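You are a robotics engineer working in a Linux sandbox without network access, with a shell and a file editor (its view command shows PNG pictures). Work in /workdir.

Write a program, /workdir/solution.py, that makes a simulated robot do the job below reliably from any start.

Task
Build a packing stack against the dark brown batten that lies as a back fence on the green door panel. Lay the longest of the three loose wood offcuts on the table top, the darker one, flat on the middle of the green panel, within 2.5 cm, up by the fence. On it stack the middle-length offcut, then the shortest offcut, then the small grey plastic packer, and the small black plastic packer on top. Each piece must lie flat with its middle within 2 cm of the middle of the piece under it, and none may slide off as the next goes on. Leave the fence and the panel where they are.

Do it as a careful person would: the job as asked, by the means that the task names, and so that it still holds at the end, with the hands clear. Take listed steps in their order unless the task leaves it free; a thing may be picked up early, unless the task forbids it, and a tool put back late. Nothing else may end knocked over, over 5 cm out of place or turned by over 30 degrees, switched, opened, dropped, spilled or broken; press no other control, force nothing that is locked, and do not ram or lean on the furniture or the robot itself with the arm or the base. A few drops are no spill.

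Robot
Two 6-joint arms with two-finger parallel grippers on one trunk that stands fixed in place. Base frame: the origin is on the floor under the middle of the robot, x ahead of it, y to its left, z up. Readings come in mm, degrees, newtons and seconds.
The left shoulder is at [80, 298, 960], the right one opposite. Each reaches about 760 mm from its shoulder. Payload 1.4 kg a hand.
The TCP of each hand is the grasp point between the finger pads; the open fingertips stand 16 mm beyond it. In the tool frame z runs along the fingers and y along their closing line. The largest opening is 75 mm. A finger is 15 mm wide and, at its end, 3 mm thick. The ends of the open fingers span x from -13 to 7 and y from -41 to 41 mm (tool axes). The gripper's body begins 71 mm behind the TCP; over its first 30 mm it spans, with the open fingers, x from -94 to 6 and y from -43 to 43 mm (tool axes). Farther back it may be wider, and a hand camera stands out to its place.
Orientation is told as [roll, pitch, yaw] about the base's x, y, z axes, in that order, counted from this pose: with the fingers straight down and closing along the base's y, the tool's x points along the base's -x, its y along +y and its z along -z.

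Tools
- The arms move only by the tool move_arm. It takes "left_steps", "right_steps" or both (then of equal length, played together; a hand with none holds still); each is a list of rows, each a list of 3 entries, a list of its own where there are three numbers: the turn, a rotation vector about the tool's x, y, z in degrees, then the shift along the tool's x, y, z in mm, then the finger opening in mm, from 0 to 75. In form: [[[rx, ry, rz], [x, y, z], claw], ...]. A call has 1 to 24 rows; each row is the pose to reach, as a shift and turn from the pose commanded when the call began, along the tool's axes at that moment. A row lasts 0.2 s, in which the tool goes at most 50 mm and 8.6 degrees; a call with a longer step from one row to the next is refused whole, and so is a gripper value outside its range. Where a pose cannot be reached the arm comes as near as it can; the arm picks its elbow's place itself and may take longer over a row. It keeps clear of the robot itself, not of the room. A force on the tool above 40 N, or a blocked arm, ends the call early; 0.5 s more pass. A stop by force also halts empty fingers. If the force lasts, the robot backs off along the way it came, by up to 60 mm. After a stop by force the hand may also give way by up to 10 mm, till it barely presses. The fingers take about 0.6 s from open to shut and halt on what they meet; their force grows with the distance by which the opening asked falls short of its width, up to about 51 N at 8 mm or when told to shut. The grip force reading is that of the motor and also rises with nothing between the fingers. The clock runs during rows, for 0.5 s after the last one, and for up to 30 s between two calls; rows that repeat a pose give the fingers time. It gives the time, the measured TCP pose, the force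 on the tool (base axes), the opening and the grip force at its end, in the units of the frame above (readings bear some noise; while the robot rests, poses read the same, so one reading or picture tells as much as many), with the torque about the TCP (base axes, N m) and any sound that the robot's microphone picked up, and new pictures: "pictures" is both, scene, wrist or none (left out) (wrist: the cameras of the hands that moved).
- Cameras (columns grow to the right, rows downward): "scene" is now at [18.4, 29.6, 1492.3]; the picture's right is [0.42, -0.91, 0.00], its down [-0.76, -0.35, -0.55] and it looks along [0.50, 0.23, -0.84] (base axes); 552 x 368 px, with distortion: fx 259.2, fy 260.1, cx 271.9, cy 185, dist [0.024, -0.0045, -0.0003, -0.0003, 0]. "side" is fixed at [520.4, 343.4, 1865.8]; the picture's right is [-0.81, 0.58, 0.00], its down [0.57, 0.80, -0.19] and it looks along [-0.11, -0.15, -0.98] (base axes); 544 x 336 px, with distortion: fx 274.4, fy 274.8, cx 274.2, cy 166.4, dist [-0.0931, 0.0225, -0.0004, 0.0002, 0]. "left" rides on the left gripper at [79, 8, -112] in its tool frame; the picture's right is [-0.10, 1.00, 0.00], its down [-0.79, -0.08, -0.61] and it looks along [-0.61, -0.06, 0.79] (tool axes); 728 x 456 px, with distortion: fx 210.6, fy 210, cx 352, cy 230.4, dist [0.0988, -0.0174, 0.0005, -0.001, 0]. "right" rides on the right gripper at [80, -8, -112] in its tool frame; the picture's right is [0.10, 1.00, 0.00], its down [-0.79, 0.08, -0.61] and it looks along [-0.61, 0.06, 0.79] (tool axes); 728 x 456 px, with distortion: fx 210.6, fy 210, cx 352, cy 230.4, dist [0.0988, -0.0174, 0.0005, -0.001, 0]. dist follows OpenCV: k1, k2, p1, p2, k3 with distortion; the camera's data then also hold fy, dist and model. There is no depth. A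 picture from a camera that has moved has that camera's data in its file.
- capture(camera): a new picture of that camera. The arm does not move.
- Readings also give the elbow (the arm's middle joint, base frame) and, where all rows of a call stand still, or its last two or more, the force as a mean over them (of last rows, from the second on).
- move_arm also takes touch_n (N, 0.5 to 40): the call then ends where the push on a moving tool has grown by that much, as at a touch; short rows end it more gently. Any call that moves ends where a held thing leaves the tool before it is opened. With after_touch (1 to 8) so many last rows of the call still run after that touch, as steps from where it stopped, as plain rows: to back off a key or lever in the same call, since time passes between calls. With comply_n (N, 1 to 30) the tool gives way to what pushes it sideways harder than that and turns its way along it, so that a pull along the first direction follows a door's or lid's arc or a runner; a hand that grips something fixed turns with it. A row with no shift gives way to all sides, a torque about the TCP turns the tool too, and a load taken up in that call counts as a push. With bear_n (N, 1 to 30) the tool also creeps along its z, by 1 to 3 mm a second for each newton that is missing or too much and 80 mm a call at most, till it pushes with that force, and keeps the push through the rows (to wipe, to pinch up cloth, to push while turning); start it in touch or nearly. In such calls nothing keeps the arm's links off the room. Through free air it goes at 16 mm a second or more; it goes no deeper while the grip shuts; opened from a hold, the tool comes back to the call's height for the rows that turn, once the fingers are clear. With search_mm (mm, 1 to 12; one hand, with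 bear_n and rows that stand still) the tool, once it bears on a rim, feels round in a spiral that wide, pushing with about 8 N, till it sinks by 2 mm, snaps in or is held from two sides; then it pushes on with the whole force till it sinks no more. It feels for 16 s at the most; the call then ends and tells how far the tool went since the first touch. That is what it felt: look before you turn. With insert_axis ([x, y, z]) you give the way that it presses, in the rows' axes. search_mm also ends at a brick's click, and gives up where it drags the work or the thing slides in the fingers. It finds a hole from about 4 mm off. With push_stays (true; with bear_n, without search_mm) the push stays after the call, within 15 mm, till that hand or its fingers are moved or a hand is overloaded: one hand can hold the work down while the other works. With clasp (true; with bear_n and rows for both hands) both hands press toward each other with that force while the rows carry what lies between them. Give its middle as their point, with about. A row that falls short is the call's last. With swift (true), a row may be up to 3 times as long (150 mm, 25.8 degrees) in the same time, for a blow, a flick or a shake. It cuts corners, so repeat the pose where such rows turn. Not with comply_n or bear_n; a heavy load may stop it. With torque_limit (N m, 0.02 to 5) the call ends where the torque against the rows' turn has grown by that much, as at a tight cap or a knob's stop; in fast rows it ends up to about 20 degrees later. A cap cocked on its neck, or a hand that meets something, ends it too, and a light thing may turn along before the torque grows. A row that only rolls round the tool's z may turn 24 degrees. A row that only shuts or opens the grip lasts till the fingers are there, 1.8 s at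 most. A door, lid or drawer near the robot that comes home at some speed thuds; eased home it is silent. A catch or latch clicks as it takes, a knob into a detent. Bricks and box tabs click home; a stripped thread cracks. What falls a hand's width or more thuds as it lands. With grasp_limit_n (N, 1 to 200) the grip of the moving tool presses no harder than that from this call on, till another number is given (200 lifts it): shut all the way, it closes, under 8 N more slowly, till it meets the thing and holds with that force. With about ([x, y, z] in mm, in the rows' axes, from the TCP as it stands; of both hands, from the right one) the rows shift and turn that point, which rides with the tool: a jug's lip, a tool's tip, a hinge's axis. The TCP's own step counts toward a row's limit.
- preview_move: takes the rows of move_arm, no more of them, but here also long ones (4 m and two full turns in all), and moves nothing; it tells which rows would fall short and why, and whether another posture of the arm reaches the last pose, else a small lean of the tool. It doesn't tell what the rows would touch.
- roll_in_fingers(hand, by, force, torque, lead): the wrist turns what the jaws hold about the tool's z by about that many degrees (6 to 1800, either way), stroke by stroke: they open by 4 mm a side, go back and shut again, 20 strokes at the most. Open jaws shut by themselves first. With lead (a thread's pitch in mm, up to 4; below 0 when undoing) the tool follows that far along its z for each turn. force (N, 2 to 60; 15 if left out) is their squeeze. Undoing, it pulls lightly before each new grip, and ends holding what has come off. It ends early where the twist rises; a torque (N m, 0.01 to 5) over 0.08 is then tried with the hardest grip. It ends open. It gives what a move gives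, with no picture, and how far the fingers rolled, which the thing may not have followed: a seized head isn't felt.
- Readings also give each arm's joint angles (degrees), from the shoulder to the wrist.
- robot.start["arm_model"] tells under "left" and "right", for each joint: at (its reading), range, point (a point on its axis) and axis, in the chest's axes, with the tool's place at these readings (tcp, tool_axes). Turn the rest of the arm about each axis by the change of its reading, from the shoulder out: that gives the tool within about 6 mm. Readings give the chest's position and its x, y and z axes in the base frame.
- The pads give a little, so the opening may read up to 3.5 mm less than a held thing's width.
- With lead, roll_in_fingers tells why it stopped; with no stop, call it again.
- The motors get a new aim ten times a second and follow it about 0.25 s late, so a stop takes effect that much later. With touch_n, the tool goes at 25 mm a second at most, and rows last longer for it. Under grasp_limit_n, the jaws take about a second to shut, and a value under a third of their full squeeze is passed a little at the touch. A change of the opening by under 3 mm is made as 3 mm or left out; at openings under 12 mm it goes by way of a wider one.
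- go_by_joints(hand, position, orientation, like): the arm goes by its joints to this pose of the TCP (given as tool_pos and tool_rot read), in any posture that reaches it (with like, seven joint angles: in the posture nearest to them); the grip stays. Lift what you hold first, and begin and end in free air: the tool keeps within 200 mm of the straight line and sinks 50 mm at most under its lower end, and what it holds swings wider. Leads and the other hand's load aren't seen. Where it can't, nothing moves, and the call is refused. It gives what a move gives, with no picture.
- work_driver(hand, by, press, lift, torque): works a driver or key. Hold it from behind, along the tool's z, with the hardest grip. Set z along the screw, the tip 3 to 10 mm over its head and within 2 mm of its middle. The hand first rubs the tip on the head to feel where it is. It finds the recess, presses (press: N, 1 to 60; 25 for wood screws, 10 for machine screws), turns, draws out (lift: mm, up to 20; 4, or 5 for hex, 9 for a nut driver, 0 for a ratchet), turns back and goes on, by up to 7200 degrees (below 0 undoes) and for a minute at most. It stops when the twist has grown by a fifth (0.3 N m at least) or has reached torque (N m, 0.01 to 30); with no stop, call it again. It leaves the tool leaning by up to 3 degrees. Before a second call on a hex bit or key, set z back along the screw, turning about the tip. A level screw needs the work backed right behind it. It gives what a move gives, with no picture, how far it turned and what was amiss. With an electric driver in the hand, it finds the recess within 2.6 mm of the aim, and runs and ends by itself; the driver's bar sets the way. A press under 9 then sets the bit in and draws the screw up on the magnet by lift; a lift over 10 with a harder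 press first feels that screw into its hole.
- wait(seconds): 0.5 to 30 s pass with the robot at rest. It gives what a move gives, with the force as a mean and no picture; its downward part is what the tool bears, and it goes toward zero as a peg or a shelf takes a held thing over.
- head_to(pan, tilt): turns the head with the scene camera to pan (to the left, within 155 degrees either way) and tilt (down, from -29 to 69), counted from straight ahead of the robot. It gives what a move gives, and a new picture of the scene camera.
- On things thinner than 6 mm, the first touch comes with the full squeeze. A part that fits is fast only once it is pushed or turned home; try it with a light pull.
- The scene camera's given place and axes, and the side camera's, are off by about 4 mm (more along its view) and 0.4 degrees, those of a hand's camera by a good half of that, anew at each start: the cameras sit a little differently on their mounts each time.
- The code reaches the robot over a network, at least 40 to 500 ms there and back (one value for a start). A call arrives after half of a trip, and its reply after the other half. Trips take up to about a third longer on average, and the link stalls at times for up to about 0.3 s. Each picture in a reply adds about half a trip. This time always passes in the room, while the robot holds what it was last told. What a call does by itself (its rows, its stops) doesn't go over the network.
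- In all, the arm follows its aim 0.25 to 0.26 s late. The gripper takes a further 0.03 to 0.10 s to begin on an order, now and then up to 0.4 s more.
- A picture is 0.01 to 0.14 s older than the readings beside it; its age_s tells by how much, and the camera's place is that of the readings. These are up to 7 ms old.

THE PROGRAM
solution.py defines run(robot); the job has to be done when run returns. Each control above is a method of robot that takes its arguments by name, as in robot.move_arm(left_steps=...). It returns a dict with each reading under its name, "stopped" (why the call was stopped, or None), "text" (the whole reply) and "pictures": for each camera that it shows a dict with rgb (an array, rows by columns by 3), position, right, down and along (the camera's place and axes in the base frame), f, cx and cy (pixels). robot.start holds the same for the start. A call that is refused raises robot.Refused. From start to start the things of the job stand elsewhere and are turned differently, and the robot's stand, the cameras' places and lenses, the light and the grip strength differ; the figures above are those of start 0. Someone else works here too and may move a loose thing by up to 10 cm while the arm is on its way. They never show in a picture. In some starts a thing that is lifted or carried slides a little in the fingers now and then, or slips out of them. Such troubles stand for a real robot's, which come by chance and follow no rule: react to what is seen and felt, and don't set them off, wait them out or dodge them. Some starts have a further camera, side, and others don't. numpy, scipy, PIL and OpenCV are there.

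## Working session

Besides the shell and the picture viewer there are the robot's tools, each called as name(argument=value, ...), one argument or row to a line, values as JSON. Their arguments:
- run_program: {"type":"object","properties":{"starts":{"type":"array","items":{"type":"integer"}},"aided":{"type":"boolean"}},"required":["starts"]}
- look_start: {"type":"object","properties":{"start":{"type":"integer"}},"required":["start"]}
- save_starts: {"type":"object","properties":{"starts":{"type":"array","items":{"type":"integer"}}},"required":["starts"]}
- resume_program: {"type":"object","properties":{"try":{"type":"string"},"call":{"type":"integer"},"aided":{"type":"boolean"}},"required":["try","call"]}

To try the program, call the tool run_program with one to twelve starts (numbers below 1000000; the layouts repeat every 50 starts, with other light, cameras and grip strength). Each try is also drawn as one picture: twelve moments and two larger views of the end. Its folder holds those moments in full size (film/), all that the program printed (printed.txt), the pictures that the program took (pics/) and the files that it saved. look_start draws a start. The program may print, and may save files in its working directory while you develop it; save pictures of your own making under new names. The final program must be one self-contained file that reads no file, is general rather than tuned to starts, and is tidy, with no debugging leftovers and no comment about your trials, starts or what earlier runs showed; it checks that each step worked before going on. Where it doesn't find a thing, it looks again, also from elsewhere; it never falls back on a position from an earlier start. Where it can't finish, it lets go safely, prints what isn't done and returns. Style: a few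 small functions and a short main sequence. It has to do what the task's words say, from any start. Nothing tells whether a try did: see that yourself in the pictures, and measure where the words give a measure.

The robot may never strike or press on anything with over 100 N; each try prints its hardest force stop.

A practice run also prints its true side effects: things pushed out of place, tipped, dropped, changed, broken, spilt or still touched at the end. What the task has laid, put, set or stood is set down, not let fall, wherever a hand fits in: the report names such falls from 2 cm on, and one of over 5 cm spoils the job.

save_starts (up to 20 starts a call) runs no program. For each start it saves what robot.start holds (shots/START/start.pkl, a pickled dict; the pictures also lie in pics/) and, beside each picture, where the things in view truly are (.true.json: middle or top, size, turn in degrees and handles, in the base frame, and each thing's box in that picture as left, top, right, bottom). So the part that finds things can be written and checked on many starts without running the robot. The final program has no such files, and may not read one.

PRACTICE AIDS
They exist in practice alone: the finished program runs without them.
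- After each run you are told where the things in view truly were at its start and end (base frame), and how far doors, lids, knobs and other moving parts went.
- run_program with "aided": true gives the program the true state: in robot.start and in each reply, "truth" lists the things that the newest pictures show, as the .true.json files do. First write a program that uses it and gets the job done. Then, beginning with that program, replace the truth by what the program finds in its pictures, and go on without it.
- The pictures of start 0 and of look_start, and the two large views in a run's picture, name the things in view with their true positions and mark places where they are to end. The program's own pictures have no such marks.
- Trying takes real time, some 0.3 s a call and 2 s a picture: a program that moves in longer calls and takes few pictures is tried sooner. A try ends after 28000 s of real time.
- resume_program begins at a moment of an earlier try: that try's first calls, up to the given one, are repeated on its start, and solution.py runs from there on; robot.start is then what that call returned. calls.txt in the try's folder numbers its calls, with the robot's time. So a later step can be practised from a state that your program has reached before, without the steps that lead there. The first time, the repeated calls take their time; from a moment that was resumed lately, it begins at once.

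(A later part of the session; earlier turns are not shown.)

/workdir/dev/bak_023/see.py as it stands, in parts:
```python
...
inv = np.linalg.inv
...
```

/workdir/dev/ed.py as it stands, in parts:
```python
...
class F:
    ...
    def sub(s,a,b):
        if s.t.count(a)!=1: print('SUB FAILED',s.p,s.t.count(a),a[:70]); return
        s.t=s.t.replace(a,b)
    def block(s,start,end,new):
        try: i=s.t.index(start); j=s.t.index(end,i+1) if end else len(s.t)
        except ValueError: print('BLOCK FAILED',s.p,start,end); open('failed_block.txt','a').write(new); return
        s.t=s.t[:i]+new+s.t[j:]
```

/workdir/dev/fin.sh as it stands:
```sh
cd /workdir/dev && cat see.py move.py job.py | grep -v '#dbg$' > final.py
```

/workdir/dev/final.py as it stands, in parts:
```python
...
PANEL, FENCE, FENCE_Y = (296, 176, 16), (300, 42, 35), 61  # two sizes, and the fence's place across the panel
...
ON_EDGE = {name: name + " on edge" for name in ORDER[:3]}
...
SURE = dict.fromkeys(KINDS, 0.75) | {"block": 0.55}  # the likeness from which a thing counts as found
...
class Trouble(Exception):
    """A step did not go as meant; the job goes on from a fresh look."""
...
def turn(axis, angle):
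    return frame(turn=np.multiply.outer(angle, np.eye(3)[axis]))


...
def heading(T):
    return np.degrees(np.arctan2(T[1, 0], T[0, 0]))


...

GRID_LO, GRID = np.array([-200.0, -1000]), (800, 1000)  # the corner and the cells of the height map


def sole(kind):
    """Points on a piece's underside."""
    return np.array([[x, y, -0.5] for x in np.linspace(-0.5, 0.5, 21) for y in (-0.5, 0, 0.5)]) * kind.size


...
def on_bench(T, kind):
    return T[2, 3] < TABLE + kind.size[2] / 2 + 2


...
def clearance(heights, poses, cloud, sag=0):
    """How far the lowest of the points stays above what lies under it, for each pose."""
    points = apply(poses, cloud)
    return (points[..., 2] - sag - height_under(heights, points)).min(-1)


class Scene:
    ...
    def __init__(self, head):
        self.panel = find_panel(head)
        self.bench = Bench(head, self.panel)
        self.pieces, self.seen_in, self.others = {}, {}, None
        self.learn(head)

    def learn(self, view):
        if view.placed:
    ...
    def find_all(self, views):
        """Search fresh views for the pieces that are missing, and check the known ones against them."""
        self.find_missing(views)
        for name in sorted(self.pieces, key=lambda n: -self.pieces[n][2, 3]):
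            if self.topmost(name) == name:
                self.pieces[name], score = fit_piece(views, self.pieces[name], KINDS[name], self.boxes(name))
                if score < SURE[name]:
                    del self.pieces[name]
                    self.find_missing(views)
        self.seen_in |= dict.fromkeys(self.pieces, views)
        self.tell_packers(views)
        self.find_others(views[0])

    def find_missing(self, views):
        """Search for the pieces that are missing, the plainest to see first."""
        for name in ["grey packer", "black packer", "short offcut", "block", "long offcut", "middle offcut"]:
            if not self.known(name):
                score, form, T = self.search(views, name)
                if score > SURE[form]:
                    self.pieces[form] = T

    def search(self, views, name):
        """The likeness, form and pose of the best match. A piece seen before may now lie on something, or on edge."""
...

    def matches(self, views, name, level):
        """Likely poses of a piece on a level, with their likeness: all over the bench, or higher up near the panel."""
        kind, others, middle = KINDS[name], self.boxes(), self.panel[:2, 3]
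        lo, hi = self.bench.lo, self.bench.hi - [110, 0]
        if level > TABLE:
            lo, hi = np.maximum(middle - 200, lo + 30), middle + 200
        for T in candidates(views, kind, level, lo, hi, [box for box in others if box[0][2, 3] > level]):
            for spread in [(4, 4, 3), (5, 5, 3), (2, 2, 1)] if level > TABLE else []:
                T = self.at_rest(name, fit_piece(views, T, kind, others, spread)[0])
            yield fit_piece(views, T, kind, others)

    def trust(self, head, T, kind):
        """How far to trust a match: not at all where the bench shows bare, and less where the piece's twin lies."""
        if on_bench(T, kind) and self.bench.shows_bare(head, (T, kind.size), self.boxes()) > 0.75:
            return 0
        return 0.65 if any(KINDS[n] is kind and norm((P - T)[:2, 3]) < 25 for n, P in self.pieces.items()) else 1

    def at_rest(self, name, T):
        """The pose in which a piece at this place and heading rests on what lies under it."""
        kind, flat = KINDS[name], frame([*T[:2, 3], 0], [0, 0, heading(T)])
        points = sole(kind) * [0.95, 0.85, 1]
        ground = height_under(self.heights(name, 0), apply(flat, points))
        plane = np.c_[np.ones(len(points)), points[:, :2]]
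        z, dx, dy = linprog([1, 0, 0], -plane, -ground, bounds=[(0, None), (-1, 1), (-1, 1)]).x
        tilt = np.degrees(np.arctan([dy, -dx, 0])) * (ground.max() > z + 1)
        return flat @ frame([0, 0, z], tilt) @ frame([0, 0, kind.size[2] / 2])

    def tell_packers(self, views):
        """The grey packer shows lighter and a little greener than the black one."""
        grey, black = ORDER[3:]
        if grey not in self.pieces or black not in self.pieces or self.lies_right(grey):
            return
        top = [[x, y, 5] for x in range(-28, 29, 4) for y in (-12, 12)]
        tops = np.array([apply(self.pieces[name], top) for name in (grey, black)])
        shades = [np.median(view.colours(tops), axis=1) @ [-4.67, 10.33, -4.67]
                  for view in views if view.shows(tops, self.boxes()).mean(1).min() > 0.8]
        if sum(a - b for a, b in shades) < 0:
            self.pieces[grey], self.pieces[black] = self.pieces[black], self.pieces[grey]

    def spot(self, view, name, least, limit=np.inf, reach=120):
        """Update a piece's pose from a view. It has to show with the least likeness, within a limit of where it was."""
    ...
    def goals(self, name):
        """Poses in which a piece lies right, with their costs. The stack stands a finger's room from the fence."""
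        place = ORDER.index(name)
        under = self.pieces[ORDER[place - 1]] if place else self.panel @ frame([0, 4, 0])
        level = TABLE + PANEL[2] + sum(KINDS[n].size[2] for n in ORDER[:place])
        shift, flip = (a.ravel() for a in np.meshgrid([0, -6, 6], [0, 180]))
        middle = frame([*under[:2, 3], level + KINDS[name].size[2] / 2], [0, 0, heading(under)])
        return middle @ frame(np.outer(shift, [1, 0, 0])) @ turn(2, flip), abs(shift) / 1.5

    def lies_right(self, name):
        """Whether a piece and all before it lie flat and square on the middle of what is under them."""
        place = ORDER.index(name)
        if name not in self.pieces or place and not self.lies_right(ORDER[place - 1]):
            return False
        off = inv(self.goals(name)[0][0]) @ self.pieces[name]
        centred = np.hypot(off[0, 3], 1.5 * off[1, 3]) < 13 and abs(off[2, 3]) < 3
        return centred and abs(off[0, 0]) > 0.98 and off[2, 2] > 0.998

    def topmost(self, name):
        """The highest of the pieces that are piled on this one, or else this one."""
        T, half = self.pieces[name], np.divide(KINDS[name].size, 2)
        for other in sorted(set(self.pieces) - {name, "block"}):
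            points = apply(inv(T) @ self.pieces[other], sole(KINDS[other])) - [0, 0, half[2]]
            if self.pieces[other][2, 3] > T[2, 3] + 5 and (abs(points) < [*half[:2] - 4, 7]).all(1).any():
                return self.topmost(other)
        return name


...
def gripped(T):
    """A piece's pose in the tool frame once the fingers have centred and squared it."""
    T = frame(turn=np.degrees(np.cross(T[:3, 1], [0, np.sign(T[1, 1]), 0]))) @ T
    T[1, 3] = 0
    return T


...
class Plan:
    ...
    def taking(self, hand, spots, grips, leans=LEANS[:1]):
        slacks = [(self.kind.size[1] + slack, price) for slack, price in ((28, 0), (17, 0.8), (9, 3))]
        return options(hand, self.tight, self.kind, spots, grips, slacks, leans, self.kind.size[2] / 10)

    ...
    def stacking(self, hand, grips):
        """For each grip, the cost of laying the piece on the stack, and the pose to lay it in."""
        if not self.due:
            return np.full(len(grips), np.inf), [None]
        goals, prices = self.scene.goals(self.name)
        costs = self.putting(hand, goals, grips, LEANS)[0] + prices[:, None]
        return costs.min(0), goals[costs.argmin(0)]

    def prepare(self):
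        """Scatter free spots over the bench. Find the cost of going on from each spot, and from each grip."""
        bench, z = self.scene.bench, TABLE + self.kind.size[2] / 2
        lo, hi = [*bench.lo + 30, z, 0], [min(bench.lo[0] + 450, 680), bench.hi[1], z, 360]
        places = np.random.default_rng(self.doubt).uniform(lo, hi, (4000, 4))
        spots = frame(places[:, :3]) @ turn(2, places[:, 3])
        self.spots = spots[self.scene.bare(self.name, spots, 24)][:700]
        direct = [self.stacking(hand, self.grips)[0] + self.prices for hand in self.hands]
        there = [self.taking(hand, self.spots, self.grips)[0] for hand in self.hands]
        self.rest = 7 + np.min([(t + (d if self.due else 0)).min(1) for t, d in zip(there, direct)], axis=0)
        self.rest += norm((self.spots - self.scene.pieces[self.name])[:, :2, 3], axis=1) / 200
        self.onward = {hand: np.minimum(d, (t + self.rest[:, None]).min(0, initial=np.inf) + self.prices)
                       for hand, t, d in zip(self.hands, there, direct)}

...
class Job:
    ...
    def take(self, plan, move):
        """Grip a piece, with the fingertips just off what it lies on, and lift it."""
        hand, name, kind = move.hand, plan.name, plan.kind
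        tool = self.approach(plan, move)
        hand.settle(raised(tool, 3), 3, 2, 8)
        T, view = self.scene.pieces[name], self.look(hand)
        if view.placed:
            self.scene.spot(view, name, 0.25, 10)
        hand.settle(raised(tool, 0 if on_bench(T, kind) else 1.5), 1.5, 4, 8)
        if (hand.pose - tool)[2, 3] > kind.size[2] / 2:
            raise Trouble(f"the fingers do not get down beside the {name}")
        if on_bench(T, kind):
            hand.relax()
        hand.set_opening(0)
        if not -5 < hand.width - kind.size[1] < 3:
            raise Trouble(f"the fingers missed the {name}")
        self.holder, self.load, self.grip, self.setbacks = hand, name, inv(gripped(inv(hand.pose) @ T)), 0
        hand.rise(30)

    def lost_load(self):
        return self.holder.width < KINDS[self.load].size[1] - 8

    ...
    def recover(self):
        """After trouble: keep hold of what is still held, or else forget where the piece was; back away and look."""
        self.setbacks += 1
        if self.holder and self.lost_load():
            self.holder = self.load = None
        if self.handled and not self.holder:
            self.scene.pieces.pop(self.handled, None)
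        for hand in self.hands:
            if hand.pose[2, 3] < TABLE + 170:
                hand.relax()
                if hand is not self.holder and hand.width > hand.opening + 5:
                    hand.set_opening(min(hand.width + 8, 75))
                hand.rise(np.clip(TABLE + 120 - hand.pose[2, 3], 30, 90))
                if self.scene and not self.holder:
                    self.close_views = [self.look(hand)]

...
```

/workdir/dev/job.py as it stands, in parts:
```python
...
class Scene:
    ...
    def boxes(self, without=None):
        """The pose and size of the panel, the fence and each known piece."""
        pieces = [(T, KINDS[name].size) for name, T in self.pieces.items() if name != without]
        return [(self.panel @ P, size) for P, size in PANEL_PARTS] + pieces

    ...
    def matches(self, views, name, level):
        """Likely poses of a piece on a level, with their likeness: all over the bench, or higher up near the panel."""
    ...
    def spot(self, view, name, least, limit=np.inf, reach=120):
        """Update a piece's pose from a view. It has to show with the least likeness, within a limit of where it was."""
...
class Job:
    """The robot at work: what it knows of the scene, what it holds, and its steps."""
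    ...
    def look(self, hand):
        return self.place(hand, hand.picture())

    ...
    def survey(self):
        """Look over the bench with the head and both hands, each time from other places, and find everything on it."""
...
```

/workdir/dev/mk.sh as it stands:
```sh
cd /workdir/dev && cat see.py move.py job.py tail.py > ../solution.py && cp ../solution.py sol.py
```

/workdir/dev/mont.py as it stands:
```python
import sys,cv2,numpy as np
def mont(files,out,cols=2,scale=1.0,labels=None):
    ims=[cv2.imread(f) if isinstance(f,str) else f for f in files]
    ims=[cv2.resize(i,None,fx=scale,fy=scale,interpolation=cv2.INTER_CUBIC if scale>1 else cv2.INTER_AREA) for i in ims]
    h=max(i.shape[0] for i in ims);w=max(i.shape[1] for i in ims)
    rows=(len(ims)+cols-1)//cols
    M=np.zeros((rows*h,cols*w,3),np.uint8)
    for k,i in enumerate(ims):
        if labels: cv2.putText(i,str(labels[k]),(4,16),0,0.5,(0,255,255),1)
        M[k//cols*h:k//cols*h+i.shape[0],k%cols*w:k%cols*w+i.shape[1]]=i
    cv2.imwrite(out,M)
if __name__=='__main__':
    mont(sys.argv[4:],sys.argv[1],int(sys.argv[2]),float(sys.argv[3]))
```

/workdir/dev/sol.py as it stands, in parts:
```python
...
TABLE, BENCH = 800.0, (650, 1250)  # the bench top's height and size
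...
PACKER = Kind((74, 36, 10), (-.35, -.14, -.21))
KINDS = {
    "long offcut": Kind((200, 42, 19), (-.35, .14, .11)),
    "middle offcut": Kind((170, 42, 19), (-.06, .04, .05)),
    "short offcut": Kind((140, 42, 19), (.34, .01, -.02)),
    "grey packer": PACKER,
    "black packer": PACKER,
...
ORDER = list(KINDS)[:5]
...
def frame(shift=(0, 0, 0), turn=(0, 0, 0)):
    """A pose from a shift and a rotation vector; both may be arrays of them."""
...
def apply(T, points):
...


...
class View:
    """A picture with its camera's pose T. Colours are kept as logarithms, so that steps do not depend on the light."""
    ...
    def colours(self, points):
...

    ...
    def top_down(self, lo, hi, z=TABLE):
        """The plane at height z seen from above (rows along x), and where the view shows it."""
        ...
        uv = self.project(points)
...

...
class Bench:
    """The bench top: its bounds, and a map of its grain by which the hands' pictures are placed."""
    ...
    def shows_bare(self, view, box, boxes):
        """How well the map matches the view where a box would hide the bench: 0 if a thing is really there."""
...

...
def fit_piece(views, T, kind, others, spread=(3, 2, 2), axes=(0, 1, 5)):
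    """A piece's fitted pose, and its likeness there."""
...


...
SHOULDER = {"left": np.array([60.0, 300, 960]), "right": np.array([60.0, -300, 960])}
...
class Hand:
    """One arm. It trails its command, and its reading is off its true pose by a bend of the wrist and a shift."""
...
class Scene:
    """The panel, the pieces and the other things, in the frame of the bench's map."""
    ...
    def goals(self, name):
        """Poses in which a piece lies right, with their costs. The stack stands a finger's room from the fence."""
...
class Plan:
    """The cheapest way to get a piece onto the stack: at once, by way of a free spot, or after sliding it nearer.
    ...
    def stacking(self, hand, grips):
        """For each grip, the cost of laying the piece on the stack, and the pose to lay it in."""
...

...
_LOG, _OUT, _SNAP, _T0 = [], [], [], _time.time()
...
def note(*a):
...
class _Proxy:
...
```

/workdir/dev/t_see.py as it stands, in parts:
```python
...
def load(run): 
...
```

```bash
cd /workdir/dev; export OMP_NUM_THREADS=1 OPENBLAS_NUM_THREADS=1; cat > t_far.py <<'E'
import pickle,sys,sol
from sol import *
sol.note=lambda *a:None
def scene(run='024_start169'):
    d=pickle.load(open(f'/workdir/runs/{run}/scenes.pkl','rb'))[0]
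    sc=Scene.__new__(Scene); vars(sc).update(d['scene']); b=Bench.__new__(Bench); vars(b).update(d['scene']['bench']); sc.bench=b
    sc.others=sc.others*0
    return sc
def hands(bend=(0,0,0),shift=(0,0,0)):
    H=[]
    for side in SHOULDER:
        h=Hand.__new__(Hand); h.side=side; h.bend=np.array(bend,float); h.shift=np.array(shift,float); H.append(h)
    return H
def stack(sc,x,y,yaw,n):
    sc.panel=frame([x,y,808],[0,0,yaw]); sc.pieces={}
    for name in ORDER[:n]: sc.pieces[name]=sc.goals(name)[0][0]
    sc.pieces[ORDER[n]]=frame([500,-300,800+KINDS[ORDER[n]].size[2]/2],[0,0,90])
if __name__=='__main__':
    sc=scene()
    import glob
    B=np.array([np.r_[h[1],h[2]] for f in glob.glob('/workdir/runs/024*/scenes.pkl') for d in pickle.load(open(f,'rb')) for h in d['hands']])
    print(B.mean(0),B.std(0))
    for x in (618,624,628,634,640):
      for n in range(5):
        stack(sc,x,33,-89,n); H=hands(B.mean(0)[:3],B.mean(0)[3:]); p=Plan(sc,H,ORDER[n],True,0)
        print(x,ORDER[n],[round(float((p.stacking(h,p.grips)[0]+p.prices).min()),1) for h in H],end=' | ')
      print()
E
python t_far.py; python - <<'E'
import glob,json,re
import numpy as np
P={}
for f in glob.glob('/workdir/shots/*/pics/*scene*.true.json')+glob.glob('/workdir/shots/*/*scene*.true.json'):
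    s=int(f.split('/')[3]); d=json.load(open(f))
    d=d if isinstance(d,list) else d.get('things',d)
    for t in d:
        if t['name']=='small door': P[s%50]=(round(t['centre'][0]),round(t['centre'][1]),round(t['yaw']))
print(sorted(P.items(),key=lambda k:-k[1][0])[:12])
E
```

```text
[-0.8 -0.6  0.1 -1.1  0.5 -0.8] [1.6 2.3 1.9 7.8 6.5 3.6]
618 long offcut [7.5, 14.2] | 618 middle offcut [7.8, inf] | 618 short offcut [8.7, inf] | 618 grey packer [9.5, inf] | 618 black packer [11.0, inf] | 
624 long offcut [8.3, inf] | 624 middle offcut [9.0, inf] | 624 short offcut [10.7, inf] | 624 grey packer [inf, inf] | 624 black packer [inf, inf] | 
628 long offcut [9.1, inf] | 628 middle offcut [10.3, inf] | 628 short offcut [16.4, inf] | 628 grey packer [inf, inf] | 628 black packer [inf, inf] | 
634 long offcut [11.4, inf] | 634 middle offcut [17.6, inf] | 634 short offcut [inf, inf] | 634 grey packer [inf, inf] | 634 black packer [inf, inf] | 
640 long offcut [inf, inf] | 640 middle offcut [inf, inf] | 640 short offcut [inf, inf] | 640 grey packer [inf, inf] | 640 black packer [inf, inf] | 
[(19, (643, -26, 13)), (0, (587, 223, -90)), (6, (548, 4, 91)), (22, (516, -54, 9)), (30, (510, 66, 95)), (25, (490, 145, -90)), (16, (489, 81, -171)), (32, (475, -21, -14)), (20, (473, -49, 109)), (33, (470, 134, 177)), (26, (465, -93, 2)), (3, (464, 64, 2))]
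```

```bash
cd /workdir/dev; cat > sh.py <<'E'
import glob,re,numpy as np
first,later=[],[]
for f in sorted(glob.glob('/workdir/runs/0[12]*/notes.txt')):
    b=int(f.split('/')[3][:3])
    if b not in (14,15,16,18,21,22,23,24): continue
    k=0; pos={}
    for l in open(f):
        m=re.search(r'(find_all|check) (\w+ packer) \[([^\]]*)\]',l)
        if m: pos[m[2]]=np.array(list(map(float,m[3].split())))
        if '] shades' in l:
            v=eval(l.split('shades')[1]); d=np.linalg.norm(pos['grey packer']-pos['black packer'])
            (later if k else first).append((round(abs(sum(v)),2),round(sum(v),2),v,int(d),f.split('/')[3])); k+=1
print(len(first),len(later))
for r in sorted(first)[:7]: print('first',r[1:])
for r in sorted(later)[:8]: print('later',r[1:])
print('later flips',[r[1:] for r in later if r[1]<0][:6])
print(np.percentile([r[0] for r in first],[5,25,50]))
E
python sh.py
```

```text
94 96
first (-0.62, [-0.33, -0.29], 278, '016_start32')
first (-0.62, [-0.25, -0.2, -0.17], 93, '024_start169')
first (-0.64, [-0.27, -0.37], 245, '024_start157')
first (-0.73, [-0.73], 890, '021_start107')
first (-0.74, [-0.27, -0.47], 243, '014_start7')
first (-0.79, [-0.45, -0.34], 242, '018_start57')
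first (-0.79, [-0.38, -0.41], 279, '024_start132')
later (0.16, [0.16], 243, '018_start57')
later (0.46, [0.21, 0.15, 0.1], 370, '018_start66')
later (0.6, [0.6], 898, '021_start107')
later (0.61, [0.36, 0.09, 0.16], 218, '018_start61')
later (0.64, [0.37, 0.27], 264, '024_start152')
later (0.65, [0.28, 0.37], 243, '018_start57')
later (0.66, [0.66], 889, '021_start107')
later (0.66, [0.66], 890, '021_start107')
later flips [(-2.19, [-0.38, -0.3, -0.22, -0.21, -0.5, -0.58], 44, '022_start117')]
[0.7725 1.0675 1.47  ]
```

```bash
cd /workdir/runs/025_start44; grep -n head_to calls.txt; ls pics | sed -n '150,175p' | tr '\n' ' '; ls film
```

```text
5:5 13.9 s head_to
246:246 518.5 s head_to
125_left.png 1268_right.json 1268_right.png 1270_right.json 1270_right.png 1276_right.json 1276_right.png 1285_right.json 1285_right.png 1288_right.json 1288_right.png 1290_right.json 1290_right.png 1297_right.json 1297_right.png 129_left.json 129_left.png 1300_right.json 1300_right.png 1305_right.json 1305_right.png 1314_right.json 1314_right.png 1317_right.json 1317_right.png 1320_right.json 00_0s.png
01_88s.png
02_165s.png
03_260s.png
04_409s.png
05_612s.png
06_934s.png
07_1159s.png
08_1433s.png
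09_1767s.png
10_2291s.png
11_2811s.png
```

```bash
cd /workdir/dev; export OMP_NUM_THREADS=1 OPENBLAS_NUM_THREADS=1; cat > t44.py <<'E'
import json,glob,sol
from sol import *
from mont import mont
def pic(f):
    d=json.load(open(f[:-4]+'.json')); d['rgb']=cv2.imread(f)[...,::-1]; return View(d)
R='/workdir/runs/025_start44/pics/'
fs=sorted(glob.glob(R+'*.png'),key=lambda f:int(f.split('/')[-1].split('_')[0]))
print([f.split('/')[-1] for f in fs if 236<=int(f.split('/')[-1].split('_')[0])<=262])
v=pic(glob.glob(R+'246_scene.png')[0]); v.wood=np.median(v.top_down([400,-400],[700,400])[0].reshape(-1,3),axis=0)
top=[[x,y,5] for x in range(-28,29,4) for y in (-12,12)]
for p,yaw in (((406,320,805),-80),((572,-190,805),-90)):
    T,s=fit_piece([v],frame(p,[0,0,yaw]),PACKER,(),(8,8,5)); print(T[:3,3],s,np.median(v.colours(apply(T,top)[None]),axis=1)@[-4.67,10.33,-4.67])
R='/workdir/runs/025_start37/'
H=[int(l.split()[0]) for l in open(R+'calls.txt') if 'head_to' in l]; print(H)
fs=sorted(glob.glob(R+'pics/*.png'),key=lambda f:int(f.split('/')[-1].split('_')[0]))
num=lambda f:int(f.split('/')[-1].split('_')[0])
sel=[]
for h in H[2:5]: sel+=[f for f in fs if num(f)<h][-2:]
sel=sel[::2]+sel[1::2]
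mont([cv2.imread(f) for f in sel],'/workdir/v/a.png',3,.7,[num(f) for f in sel])
E
python t44.py
```

```text
['247_left.png', '249_left.png', '251_left.png', '260_left.png']Traceback (most recent call last):
  File "/workdir/dev/t44.py", line 9, in <module>
    v=pic(glob.glob(R+'246_scene.png')[0]); v.wood=np.median(v.top_down([400,-400],[700,400])[0].reshape(-1,3),axis=0)
          ~~~~~~~~~~~~~~~~~~~~~~~~~~~~^^^
IndexError: list index out of range
```

View /workdir/v/a.png

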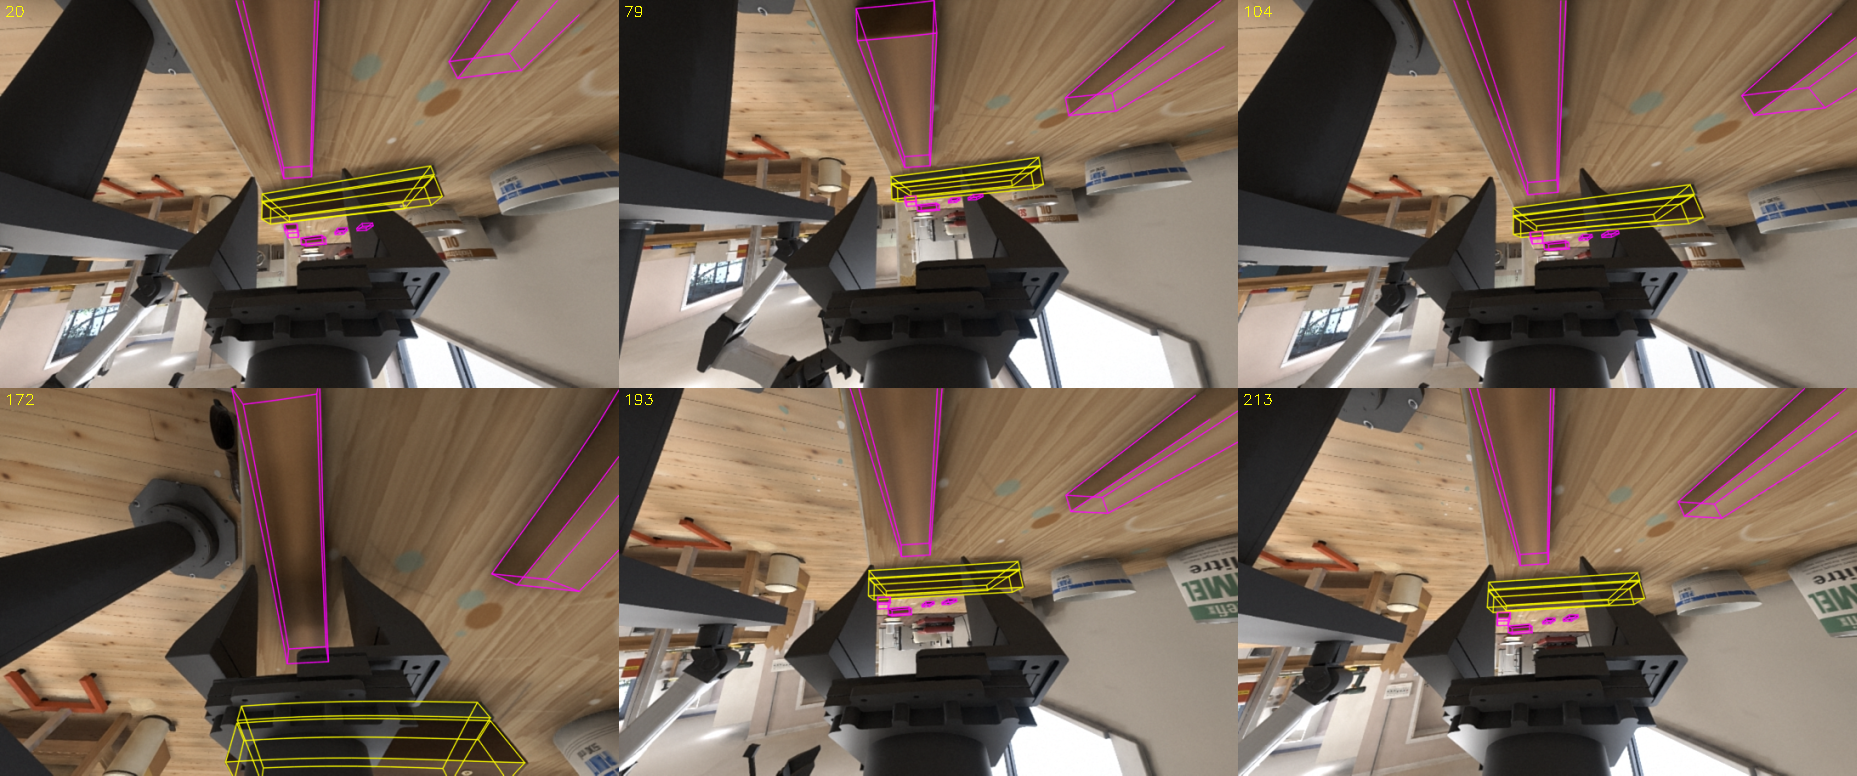

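```bash
cd /workdir/dev; export OMP_NUM_THREADS=1 OPENBLAS_NUM_THREADS=1; ls /workdir/runs/025_start44/pics/*scene.png /workdir/runs/025_start37/pics/*scene.png | cut -d/ -f4,6 | tr '\n' ' '; cat > t44.py <<'E'
import json,glob,sol
from sol import *
from mont import mont
num=lambda f:int(f.split('/')[-1].split('_')[0])
def pic(f):
    d=json.load(open(f[:-4]+'.json')); d['rgb']=cv2.imread(f)[...,::-1]; return View(d)
R='/workdir/runs/025_start37/'
fs=sorted(glob.glob(R+'pics/*.png'),key=num); H=[num(f) for f in fs if 'scene' in f and num(f)>0]; print(H)
sel=[]
for h in H[2:5]: sel+=[f for f in fs if num(f)<h][-2:]
sel=sel[::2]+sel[1::2]
mont([cv2.imread(f) for f in sel],'/workdir/v/b.png',3,.6,[num(f) for f in sel])
R='/workdir/runs/025_start44/pics/'
f=sorted(glob.glob(R+'*scene.png'),key=num)[-1]; print(f,list(json.load(open(f[:-4]+'.json'))))
v=pic(f); v.wood=np.median(v.top_down([400,-400],[700,400])[0].reshape(-1,3),axis=0)
top=[[x,y,5] for x in range(-28,29,4) for y in (-12,12)]
for p,yaw in (((406,320,805),-80),((572,-190,805),-90)):
    T,s=fit_piece([v],frame(p,[0,0,yaw]),PACKER,(),(8,8,5)); print(T[:3,3],s,np.median(v.colours(apply(T,top)[None]),axis=1)@[-4.67,10.33,-4.67])
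E
python t44.py
```

```text
025_start37/000_scene.png 025_start37/007_scene.png 025_start37/074_scene.png 025_start37/111_scene.png 025_start37/146_scene.png 025_start37/178_scene.png 025_start37/343_scene.png 025_start44/000_scene.png 025_start44/007_scene.png 025_start44/283_scene.png [7, 74, 111, 146, 178, 343]
/workdir/runs/025_start44/pics/283_scene.png ['position', 'right', 'down', 'along', 'f', 'cx', 'cy', 'fy', 'dist', 'model', 'age_s']
[400.2 322.3 805. ] 1.0960866799302715 [4.5]
[ 567.  -186.7  805. ] 1.8435557475319633 [4.4]
```

View /workdir/v/b.png

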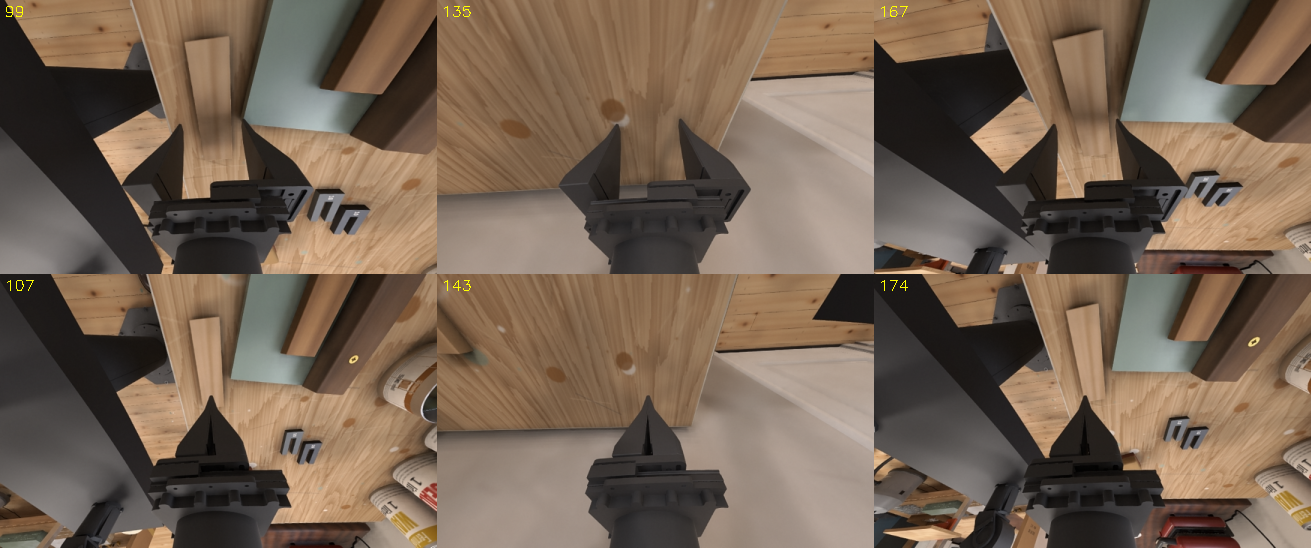

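```bash
cd /workdir/dev; export OMP_NUM_THREADS=1 OPENBLAS_NUM_THREADS=1; python - <<'E'
import glob,cv2
from mont import mont
num=lambda f:int(f.split('/')[-1].split('_')[0])
fs=sorted(glob.glob('/workdir/runs/025_start37/pics/*.png'),key=num)
print([f.split('/')[-1][:-4] for f in fs if 55<num(f)<200])
sel=[f for f in fs if num(f) in (7,74)]+[f for f in fs if 74<num(f)][1:2]
mont([cv2.resize(cv2.imread(f),(690,456)) for f in sel],'/workdir/v/b.png',3,.8,[num(f) for f in sel])
E
```

```text
['063_left', '067_left', '071_left', '074_scene', '076_left', '079_left', '084_right', '086_right', '092_left', '096_left', '099_left', '107_left', '111_scene', '113_left', '115_left', '120_right', '122_right', '128_left', '132_left', '135_left', '143_left', '146_scene', '148_left', '150_left', '155_right', '157_right', '162_left', '164_left', '167_left', '174_left', '178_scene', '180_left', '182_left', '186_right', '189_right', '195_left', '197_left']
```

View /workdir/v/b.png

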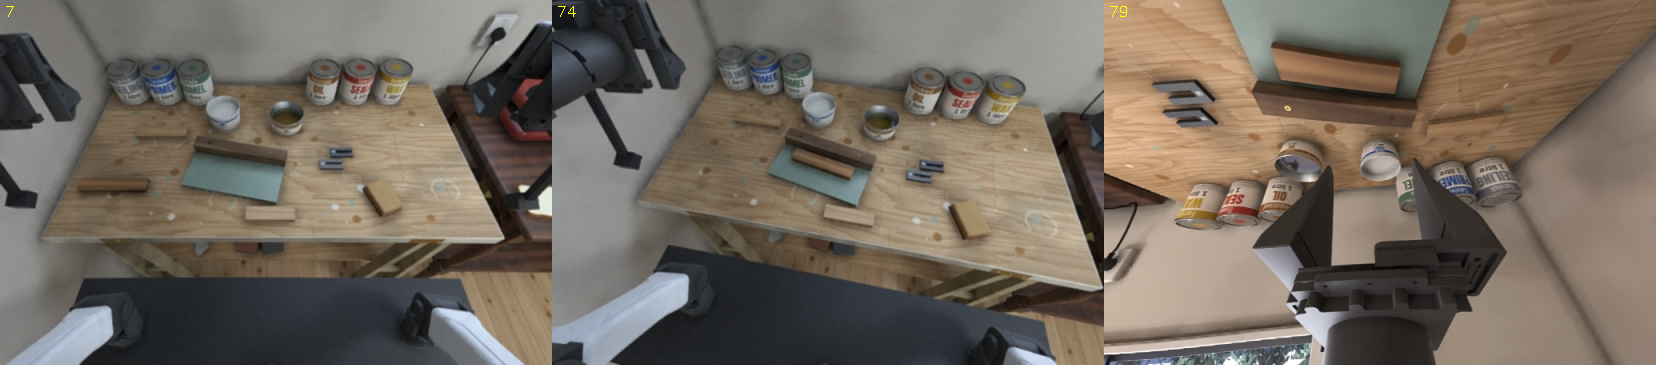

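save_starts(
  starts=[37],
)

```text
shots/37: start.pkl, pics/000_scene.true.json, pics/000_right.true.json, pics/000_left.true.json, pics/000_side.true.json
```

```bash
cd /workdir/dev; export OMP_NUM_THREADS=1 OPENBLAS_NUM_THREADS=1; sh fin.sh; cat see.py move.py job.py tail.py > sol.py; cat > t37.py <<'E'
import json,glob,pickle,sol,sys
from sol import *
sol._Proxy.echo=False
num=lambda f:int(f.split('/')[-1].split('_')[0])
R='/workdir/runs/025_start37/pics/'
def pic(f):
    d=json.load(open(f[:-4]+'.json')); d['rgb']=np.ascontiguousarray(cv2.imread(f)[...,::-1]); return d
fs=sorted(glob.glob(R+'*.png'),key=num)
class Robot:
    class Refused(Exception): pass
    start=pickle.load(open('/workdir/shots/37/start.pkl','rb')); i=0
    def next(s):
        f=fs[s.i]; s.i+=1; return dict(pictures={f.split('_')[-1][:-4]:pic(f)})
    def head_to(s,**k): return s.next()
    def capture(s,**k): return s.next()
r=Robot(); Job.place=sol._place; Job.travel=Job.park=lambda *a:None
job=Job(r)
def at(n): r.i=[num(f) for f in fs].index(n)
out={}
_fa=Scene.find_all
def fa(sc,views):
    out[len(out)]=(copy.deepcopy(sc),views); return _fa(sc,views)
Scene.find_all=fa
at(7); job.survey(); job.begun=True; sc=job.scene
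sc.pieces['long offcut']=sc.goals('long offcut')[0][0]; ply=sc.pieces['middle offcut']
at(71); v=job.look(job.hands[0])
print([f for f in sol._OUT if 'find_all' in f and 'offcut' in f])
at(67); 
try: sc.spot(job.look(job.hands[0]),'middle offcut',.45,14)
except Trouble as e: print(e)
print(sol._OUT[-1])
for n in (74,111,146,178):
    sol._OUT.clear(); sc.pieces.pop('middle offcut',None); at(n)
    try: job.survey()
    except Trouble as e: print(e)
    print(n,[f for f in sol._OUT if 'find_all' in f])
pickle.dump(out,open('/workdir/v/s37.pkl','wb'))
for k,(s,views) in out.items():
    if not k: continue
    print(k,'true place',fit_piece(views,frame([661,381,809.5],[0,0,90]),KINDS['middle offcut'],s.boxes(),(5,4,2))[1],[(T[:2,3].round(),round(sc_,2),round(s.bench.shows_bare(views[0],(T,(170,42,19)),s.boxes()),2)) for T,sc_ in s.matches(views,'middle offcut',TABLE)])
E
time python t37.py
```

```text
['[0 0] find_all short offcut [346.4   6.1 809.5] 90.10 0.00 1.72', '[0 0] find_all long offcut [443.2 478.2 809.5] 89.76 0.00 1.33', '[0 0] find_all middle offcut [383.  523.1 809.5] 89.46 0.00 1.01']
the middle offcut is not seen where it should be
[0 0] spot middle offcut [-0.1 -1.6  0. ] 88.94 [0.45, -0.14, -0.16]
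74 ['[0 0] find_all middle offcut [338.3  -2.9 828.5] 90.16 0.00 0.86']
111 ['[0 0] find_all middle offcut [337.9   5.2 828.5] 89.83 0.00 1.01']
146 ['[0 0] find_all middle offcut [338.    2.4 828.5] 89.96 0.00 0.95']
178 ['[0 0] find_all middle offcut [338.1  -3.1 828.5] 90.10 0.00 0.87']
1 true place 0.9650238356002862 [(array([656., 377.]), np.float64(0.97), np.float32(0.86)), (array([383., 538.]), np.float64(0.75), np.float32(0.79)), (array([409., 534.]), np.float64(0.85), np.float32(0.79))]
2 true place 1.1080471615713396 [(array([656., 378.]), np.float64(1.11), np.float32(0.87)), (array([383., 527.]), np.float64(0.91), np.float32(0.79)), (array([413., 537.]), np.float64(0.86), np.float32(0.87))]
3 true place 1.0454722662561566 [(array([656., 379.]), np.float64(1.05), np.float32(0.87)), (array([383., 524.]), np.float64(0.83), np.float32(0.73)), (array([411., 538.]), np.float64(0.92), np.float32(0.83))]
4 true place 0.9708933820575848 [(array([656., 377.]), np.float64(0.97), np.float32(0.86)), (array([383., 531.]), np.float64(0.77), np.float32(0.77)), (array([409., 537.]), np.float64(0.8), np.float32(0.78))]
real	6m31.596s
user	6m58.118s
sys	0m6.196s
```

```bash
cd /workdir/dev; export OMP_NUM_THREADS=1 OPENBLAS_NUM_THREADS=1; mkdir -p bak_025; cp see.py move.py job.py final.py bak_025/; cat > e.py <<'E'
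from ed import F
with F('job.py') as s:
    s.sub('''GRID_LO, GRID = np.array([-200.0, -1000]), (800, 1000)  # the corner and the cells of the height map
''','''GRID_LO, GRID = np.array([-200.0, -1000]), (800, 1000)  # the corner and the cells of the height map
LAYS = np.array([  # ways to lay a piece on the one under it: along, across, turned, price; the dear ones are for reach
    (0, 0, 0, 0), (6, 0, 0, 4), (-6, 0, 0, 4), (0, 5, 0, 9), (0, -5, 0, 9), (0, 0, 25, 16), (0, 0, -25, 16),
    (0, 5, 7, 18), (0, 5, -7, 18), (0, -5, 7, 18), (0, -5, -7, 18), (0, 0, 45, 23), (0, 0, -45, 23)])
''')
    s.sub('''        self.pieces, self.seen_in, self.others = {}, {}, None
''','''        self.pieces, self.seen_in, self.others = {}, {}, None
        self.lifted, self.vain = set(), []  # the pieces that have been held; poses at which a piece was not got
        self.packers_told = False
''')
    s.sub('''                    del self.pieces[name]
                    self.find_missing(views)
        self.seen_in |= dict.fromkeys(self.pieces, views)
        self.tell_packers(views)
''','''                    del self.pieces[name]
                    self.packers_told &= KINDS[name] is not PACKER
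                    self.find_missing(views)
        self.seen_in |= dict.fromkeys(self.pieces, views)
        self.packers_told = self.packers_told or self.tell_packers(views)
''')
    s.block('''                score, form, T = self.search(views, name)''','''    def matches(''','''                rank, form, T = self.search(views, name)
                note('find_all', form, T[:3, 3], heading(T), np.degrees(np.arccos(T[2, 2].clip(0, 1))), rank)  #dbg
                if rank > 0:
                    self.pieces[form] = T

    def search(self, views, name):
        """The rank, form and pose of the best match. A piece that has been held may lie on something, or on edge."""
        held, found = name in self.lifted, []
        tops = {round(T[2, 3] + size[2] / 2) for T, size in self.boxes() if T[2, 3] > TABLE + 20}
        levels = [TABLE] + (sorted(tops | {TABLE + 8, TABLE + PANEL[2]}) if held else [])
        for form in [name, ON_EDGE[name]] if held and name in ON_EDGE else [name]:
            for level in levels:
                found += [(self.rank(views[0], form, T, score, held), form, T)
                          for T, score in self.matches(views, form, level)]
                best = max(found, key=lambda f: f[0])
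                if best[0] > 1.1:
                    return best
        return best

''')
    s.block('''    def trust(self''','''    def at_rest(''','''    def rank(self, head, name, T, score, held):
        """A match's likeness, lowered for each reason to doubt it; 0 where it does not count."""
        kind = KINDS[name]
        if any(KINDS[twin] is kind and norm((P - T)[:2, 3]) < 25 for twin, P in self.pieces.items()):
            score *= 0.65
        bare = on_bench(T, kind) and self.bench.shows_bare(head, (T, kind.size), self.boxes()) > 0.75
        if score < SURE[name] or bare and held:  # the map may have taken in a piece that was never held
            return 0
        return score * 0.8 ** sum([bare, not on_bench(T, kind), *(norm((P - T)[:3, 3]) < 30 for P in self.vain)])

''')
    s.sub('''        """The grey packer shows lighter and a little greener than the black one."""''','''        """The grey packer shows lighter and a little greener than the black one. Gives whether both were seen."""''')
    s.sub('''        if grey not in self.pieces or black not in self.pieces or self.lies_right(grey):
            return
''','''        if grey not in self.pieces or black not in self.pieces or self.lies_right(grey):
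            return False
''')
    s.sub('''self.pieces[black], self.pieces[grey]
''','''self.pieces[black], self.pieces[grey]
        return bool(shades)
''')
    s.block('''        shift, flip = (a.ravel() for a in np.meshgrid([0, -6, 6]''','''    def topmost(''','''        middle = frame([*under[:2, 3], level + KINDS[name].size[2] / 2], [0, 0, heading(under)])
        poses = middle @ frame(LAYS[:, :3] * [1, 1, 0]) @ turn(2, LAYS[:, 2])
        return np.concatenate([poses, poses @ turn(2, 180)]), np.tile(LAYS[:, 3], 2)

    def lies_right(self, name):
        """Whether a piece and all before it lie flat on the middle of what is under them, the lower ones square."""
        place = ORDER.index(name)
        if name not in self.pieces or place and not self.lies_right(ORDER[place - 1]):
            return False
        off = inv(self.goals(name)[0][0]) @ self.pieces[name]
        centred = np.hypot(off[0, 3], 1.4 * off[1, 3]) < 14 and abs(off[2, 3]) < 3
        return centred and abs(off[0, 0]) > (0.98 if place < 2 else 0.6) and off[2, 2] > 0.998

''')
    s.sub('''        goals, prices = self.scene.goals(self.name)
''','''        goals, prices = self.scene.goals(self.name)
        prices = np.where(clearance(self.heights, goals, sole(self.kind)) > -8, prices, np.inf)
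''')
    s.sub('''        there = [self.taking(''','''        if self.due and not np.isfinite(direct).any():
            raise Trouble(f"neither hand reaches the stack with the {self.name}")
        there = [self.taking(''')
    s.sub('''inv(gripped(inv(hand.pose) @ T)), 0
''','''inv(gripped(inv(hand.pose) @ T)), 0
        self.scene.lifted.add(name)
''')
    s.sub('''        self.setbacks += 1
        if self.holder and self.lost_load():
            self.holder = self.load = None
        if self.handled and not self.holder:
            self.scene.pieces.pop(self.handled, None)
''','''        self.setbacks += 1
        if self.holder and self.lost_load():
            self.scene.pieces.pop(self.load, None)
            self.holder = self.load = None
        if self.handled and self.handled in self.scene.pieces and not self.holder:
            self.scene.vain.append(self.scene.pieces.pop(self.handled))
''')
E
python e.py; cat see.py move.py job.py tail.py > sol.py; awk 'length($0)>120 && !/#dbg/{print FILENAME": "length($0)": "$0}' job.py
cat > t_far2.py <<'E'
from t_far import *
import time
sc=scene()
for bend in ((0,0,0),(3,3,0),(-3,-3,0)):
  for x in (622,632,642,652):
    out=[]
    for n in range(5):
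        stack(sc,x,33,-89,n); H=hands(bend); p=Plan(sc,H,ORDER[n],True,0); t=time.time()
        c,g=p.stacking(H[0],p.grips); c=c+p.prices; off=inv(sc.goals(ORDER[n])[0][0])@g[c.argmin()]
        out.append('%4.1f (%d,%d,%d)'%(c.min(),round(off[0,3]),round(off[1,3]),round((heading(off)+90)%180-90)))
    print(bend,x,' | '.join(out),'%.1fs'%(time.time()-t))
E
cat > t37b.py <<'E'
import pickle,sol
from sol import *
D=pickle.load(open('/workdir/v/s37.pkl','rb'))
for k in (1,2):
  for lifted in (set(),):
    s,views=D[k]; s.lifted=lifted; s.vain=[frame([383,523,809.5])]
    r,f,T=s.search(views,'middle offcut'); print(k,lifted,r,f,T[:3,3])
E
(python t37b.py > r1.txt 2>&1 &); python t_far2.py; sleep 15; cat r1.txt
```

```text
(0, 0, 0) 622  7.7 (0,0,0) |  8.1 (0,0,0) |  9.2 (0,0,0) | 10.4 (0,0,0) | 15.3 (-6,0,0) 0.0s
(0, 0, 0) 632  9.7 (0,0,0) | 11.2 (0,0,0) | 20.1 (0,-5,0) | 21.2 (0,0,25) | 21.4 (0,0,25) 0.0s
(0, 0, 0) 642 18.4 (-6,0,0) | 26.6 (0,-5,7) | 20.9 (0,0,25) | 22.2 (0,0,25) | 22.8 (0,0,25) 0.0s
(0, 0, 0) 652 27.1 (0,-5,7) | 28.3 (0,-5,7) | 22.1 (0,0,25) | 23.5 (0,0,25) | 23.9 (0,0,25) 0.0s
(3, 3, 0) 622  7.2 (0,0,0) |  7.6 (0,0,0) |  8.4 (0,0,0) |  8.8 (0,0,0) |  9.8 (0,0,0) 0.0s
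(3, 3, 0) 632  8.6 (0,0,0) |  9.5 (0,0,0) | 11.6 (0,0,0) | 20.1 (0,-5,0) | 21.1 (0,0,25) 0.0s
(3, 3, 0) 642 12.2 (0,0,0) | 20.7 (0,-5,0) | 20.5 (0,0,25) | 21.6 (0,0,25) | 22.0 (0,0,25) 0.0s
(3, 3, 0) 652 26.6 (0,-5,7) | 27.3 (0,-5,7) | 21.8 (0,0,25) | 23.2 (0,0,25) | 23.4 (0,0,25) 0.0s
(-3, -3, 0) 622  8.3 (0,0,0) |  9.1 (0,0,0) | 10.8 (0,0,0) | 19.1 (0,-5,0) | 21.0 (0,0,25) 0.0s
(-3, -3, 0) 632 11.6 (0,0,0) | 19.9 (0,-5,0) | 20.4 (0,0,25) | 21.5 (0,0,25) | 21.8 (0,0,25) 0.0s
(-3, -3, 0) 642 26.3 (0,-5,7) | 27.0 (0,-5,7) | 21.6 (0,0,25) | 23.1 (0,0,25) | 23.3 (0,0,25) 0.0s
(-3, -3, 0) 652 27.5 (0,-5,7) | 29.2 (0,-5,7) | 22.7 (0,0,25) | 24.1 (0,0,25) | 24.6 (0,0,25) 0.0s
1 set() 0.7720723870725423 middle offcut [655.9 377.3 809.5]
2 set() 0.8864065041991842 middle offcut [656.4 378.3 809.5]
```

```bash
cd /workdir/dev; sed -i 's/if best\[0\] > 1.1:/if best[0] > 1.2:/' job.py; sh mk.sh; cat t_drop.py
```

```text
import sys,re,glob
from t_surv import *
KEY={'long':'oak','middle':'ply','short':'pin','grey':'pac','black':'pac'}
cases=[]
for d in sorted(sum([glob.glob(f'/workdir/runs/{a}*') for a in sys.argv[2:]],[])):
    N=open(d+'/notes.txt').read().split('\n')
    for i,l in enumerate(N):
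        if 'TROUBLE' in l and ('left the tool' in l or 'slipped' in l):
            name=' '.join(next(x for x in N[i::-1] if '] moves' in x).split()[3:5])
            cases.append((d[14:],int(next(x for x in N[i:] if '] panel' in x)[1:].split()[0]),name))
import os
if os.environ.get("ONLY"): cases=[c for c in cases if str(c[1]) in os.environ["ONLY"].split()]
for run,c,name in cases[int(sys.argv[1])::2]:
    sc,views,truth,_=survey(run,c); sc.pieces.pop(name,None)
    before=set(sc.pieces); sol._OUT.clear(); t=time.time()
    sc.find_others(views[0]); sc.find_all(views)
    print(run,c,'%.0fs'%(time.time()-t),'lost',before-set(sc.pieces),[o[6:] for o in sol._OUT if 'find_all' in o],'TRUE',[([int(v) for v in t['centre']],int(t['yaw']),int(t['tilt'])) for t in truth if t['name'][:3]==KEY[name.split()[0]]],flush=True)
```

```bash
cd /workdir/dev; export OMP_NUM_THREADS=1 OPENBLAS_NUM_THREADS=1; sed -i 's/sc.pieces.pop(name,None)$/sc.pieces.pop(name,None); sc.lifted={name}; sc.vain=[]; sc.packers_told=True/' t_drop.py; mkdir -p /tmp/td; cp *.py /tmp/td/; cd /tmp/td; nohup sh -c 'nice python t_drop.py 0 018 > /workdir/dev/d0.txt 2>&1; nice python t_drop.py 1 018 > /workdir/dev/d1.txt 2>&1' >/dev/null 2>&1 &
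sleep 100; cat /workdir/dev/d0.txt | cut -c1-220
```

```text
018_start51 58 11s lost set() ['find_all long offcut [300.7 145.8 809.5] 94.18 0.00 1.39'] TRUE [([305, 150, 809], -86, 0)]
018_start51 269 9s lost set() ['find_all black packer [ 596.9 -152.6  805. ] 141.22 0.00 1.39'] TRUE [([446, -120, 878], -90, 0), ([586, -245, 833], -90, 1)]
018_start52 160 10s lost set() ['find_all short offcut [ 371.  -212.5  809.5] 35.68 0.00 1.37'] TRUE [([364, -213, 820], -145, 11)]
018_start54 84 11s lost set() ['find_all middle offcut [604.1 355.5 809.5] 93.66 0.00 1.20'] TRUE [([595, 351, 809], -87, 0)]
018_start54 198 30s lost set() ['find_all middle offcut [423.7  16.1 844.5] 106.95 0.00 1.62'] TRUE [([413, 16, 844], 107, 0)]
```

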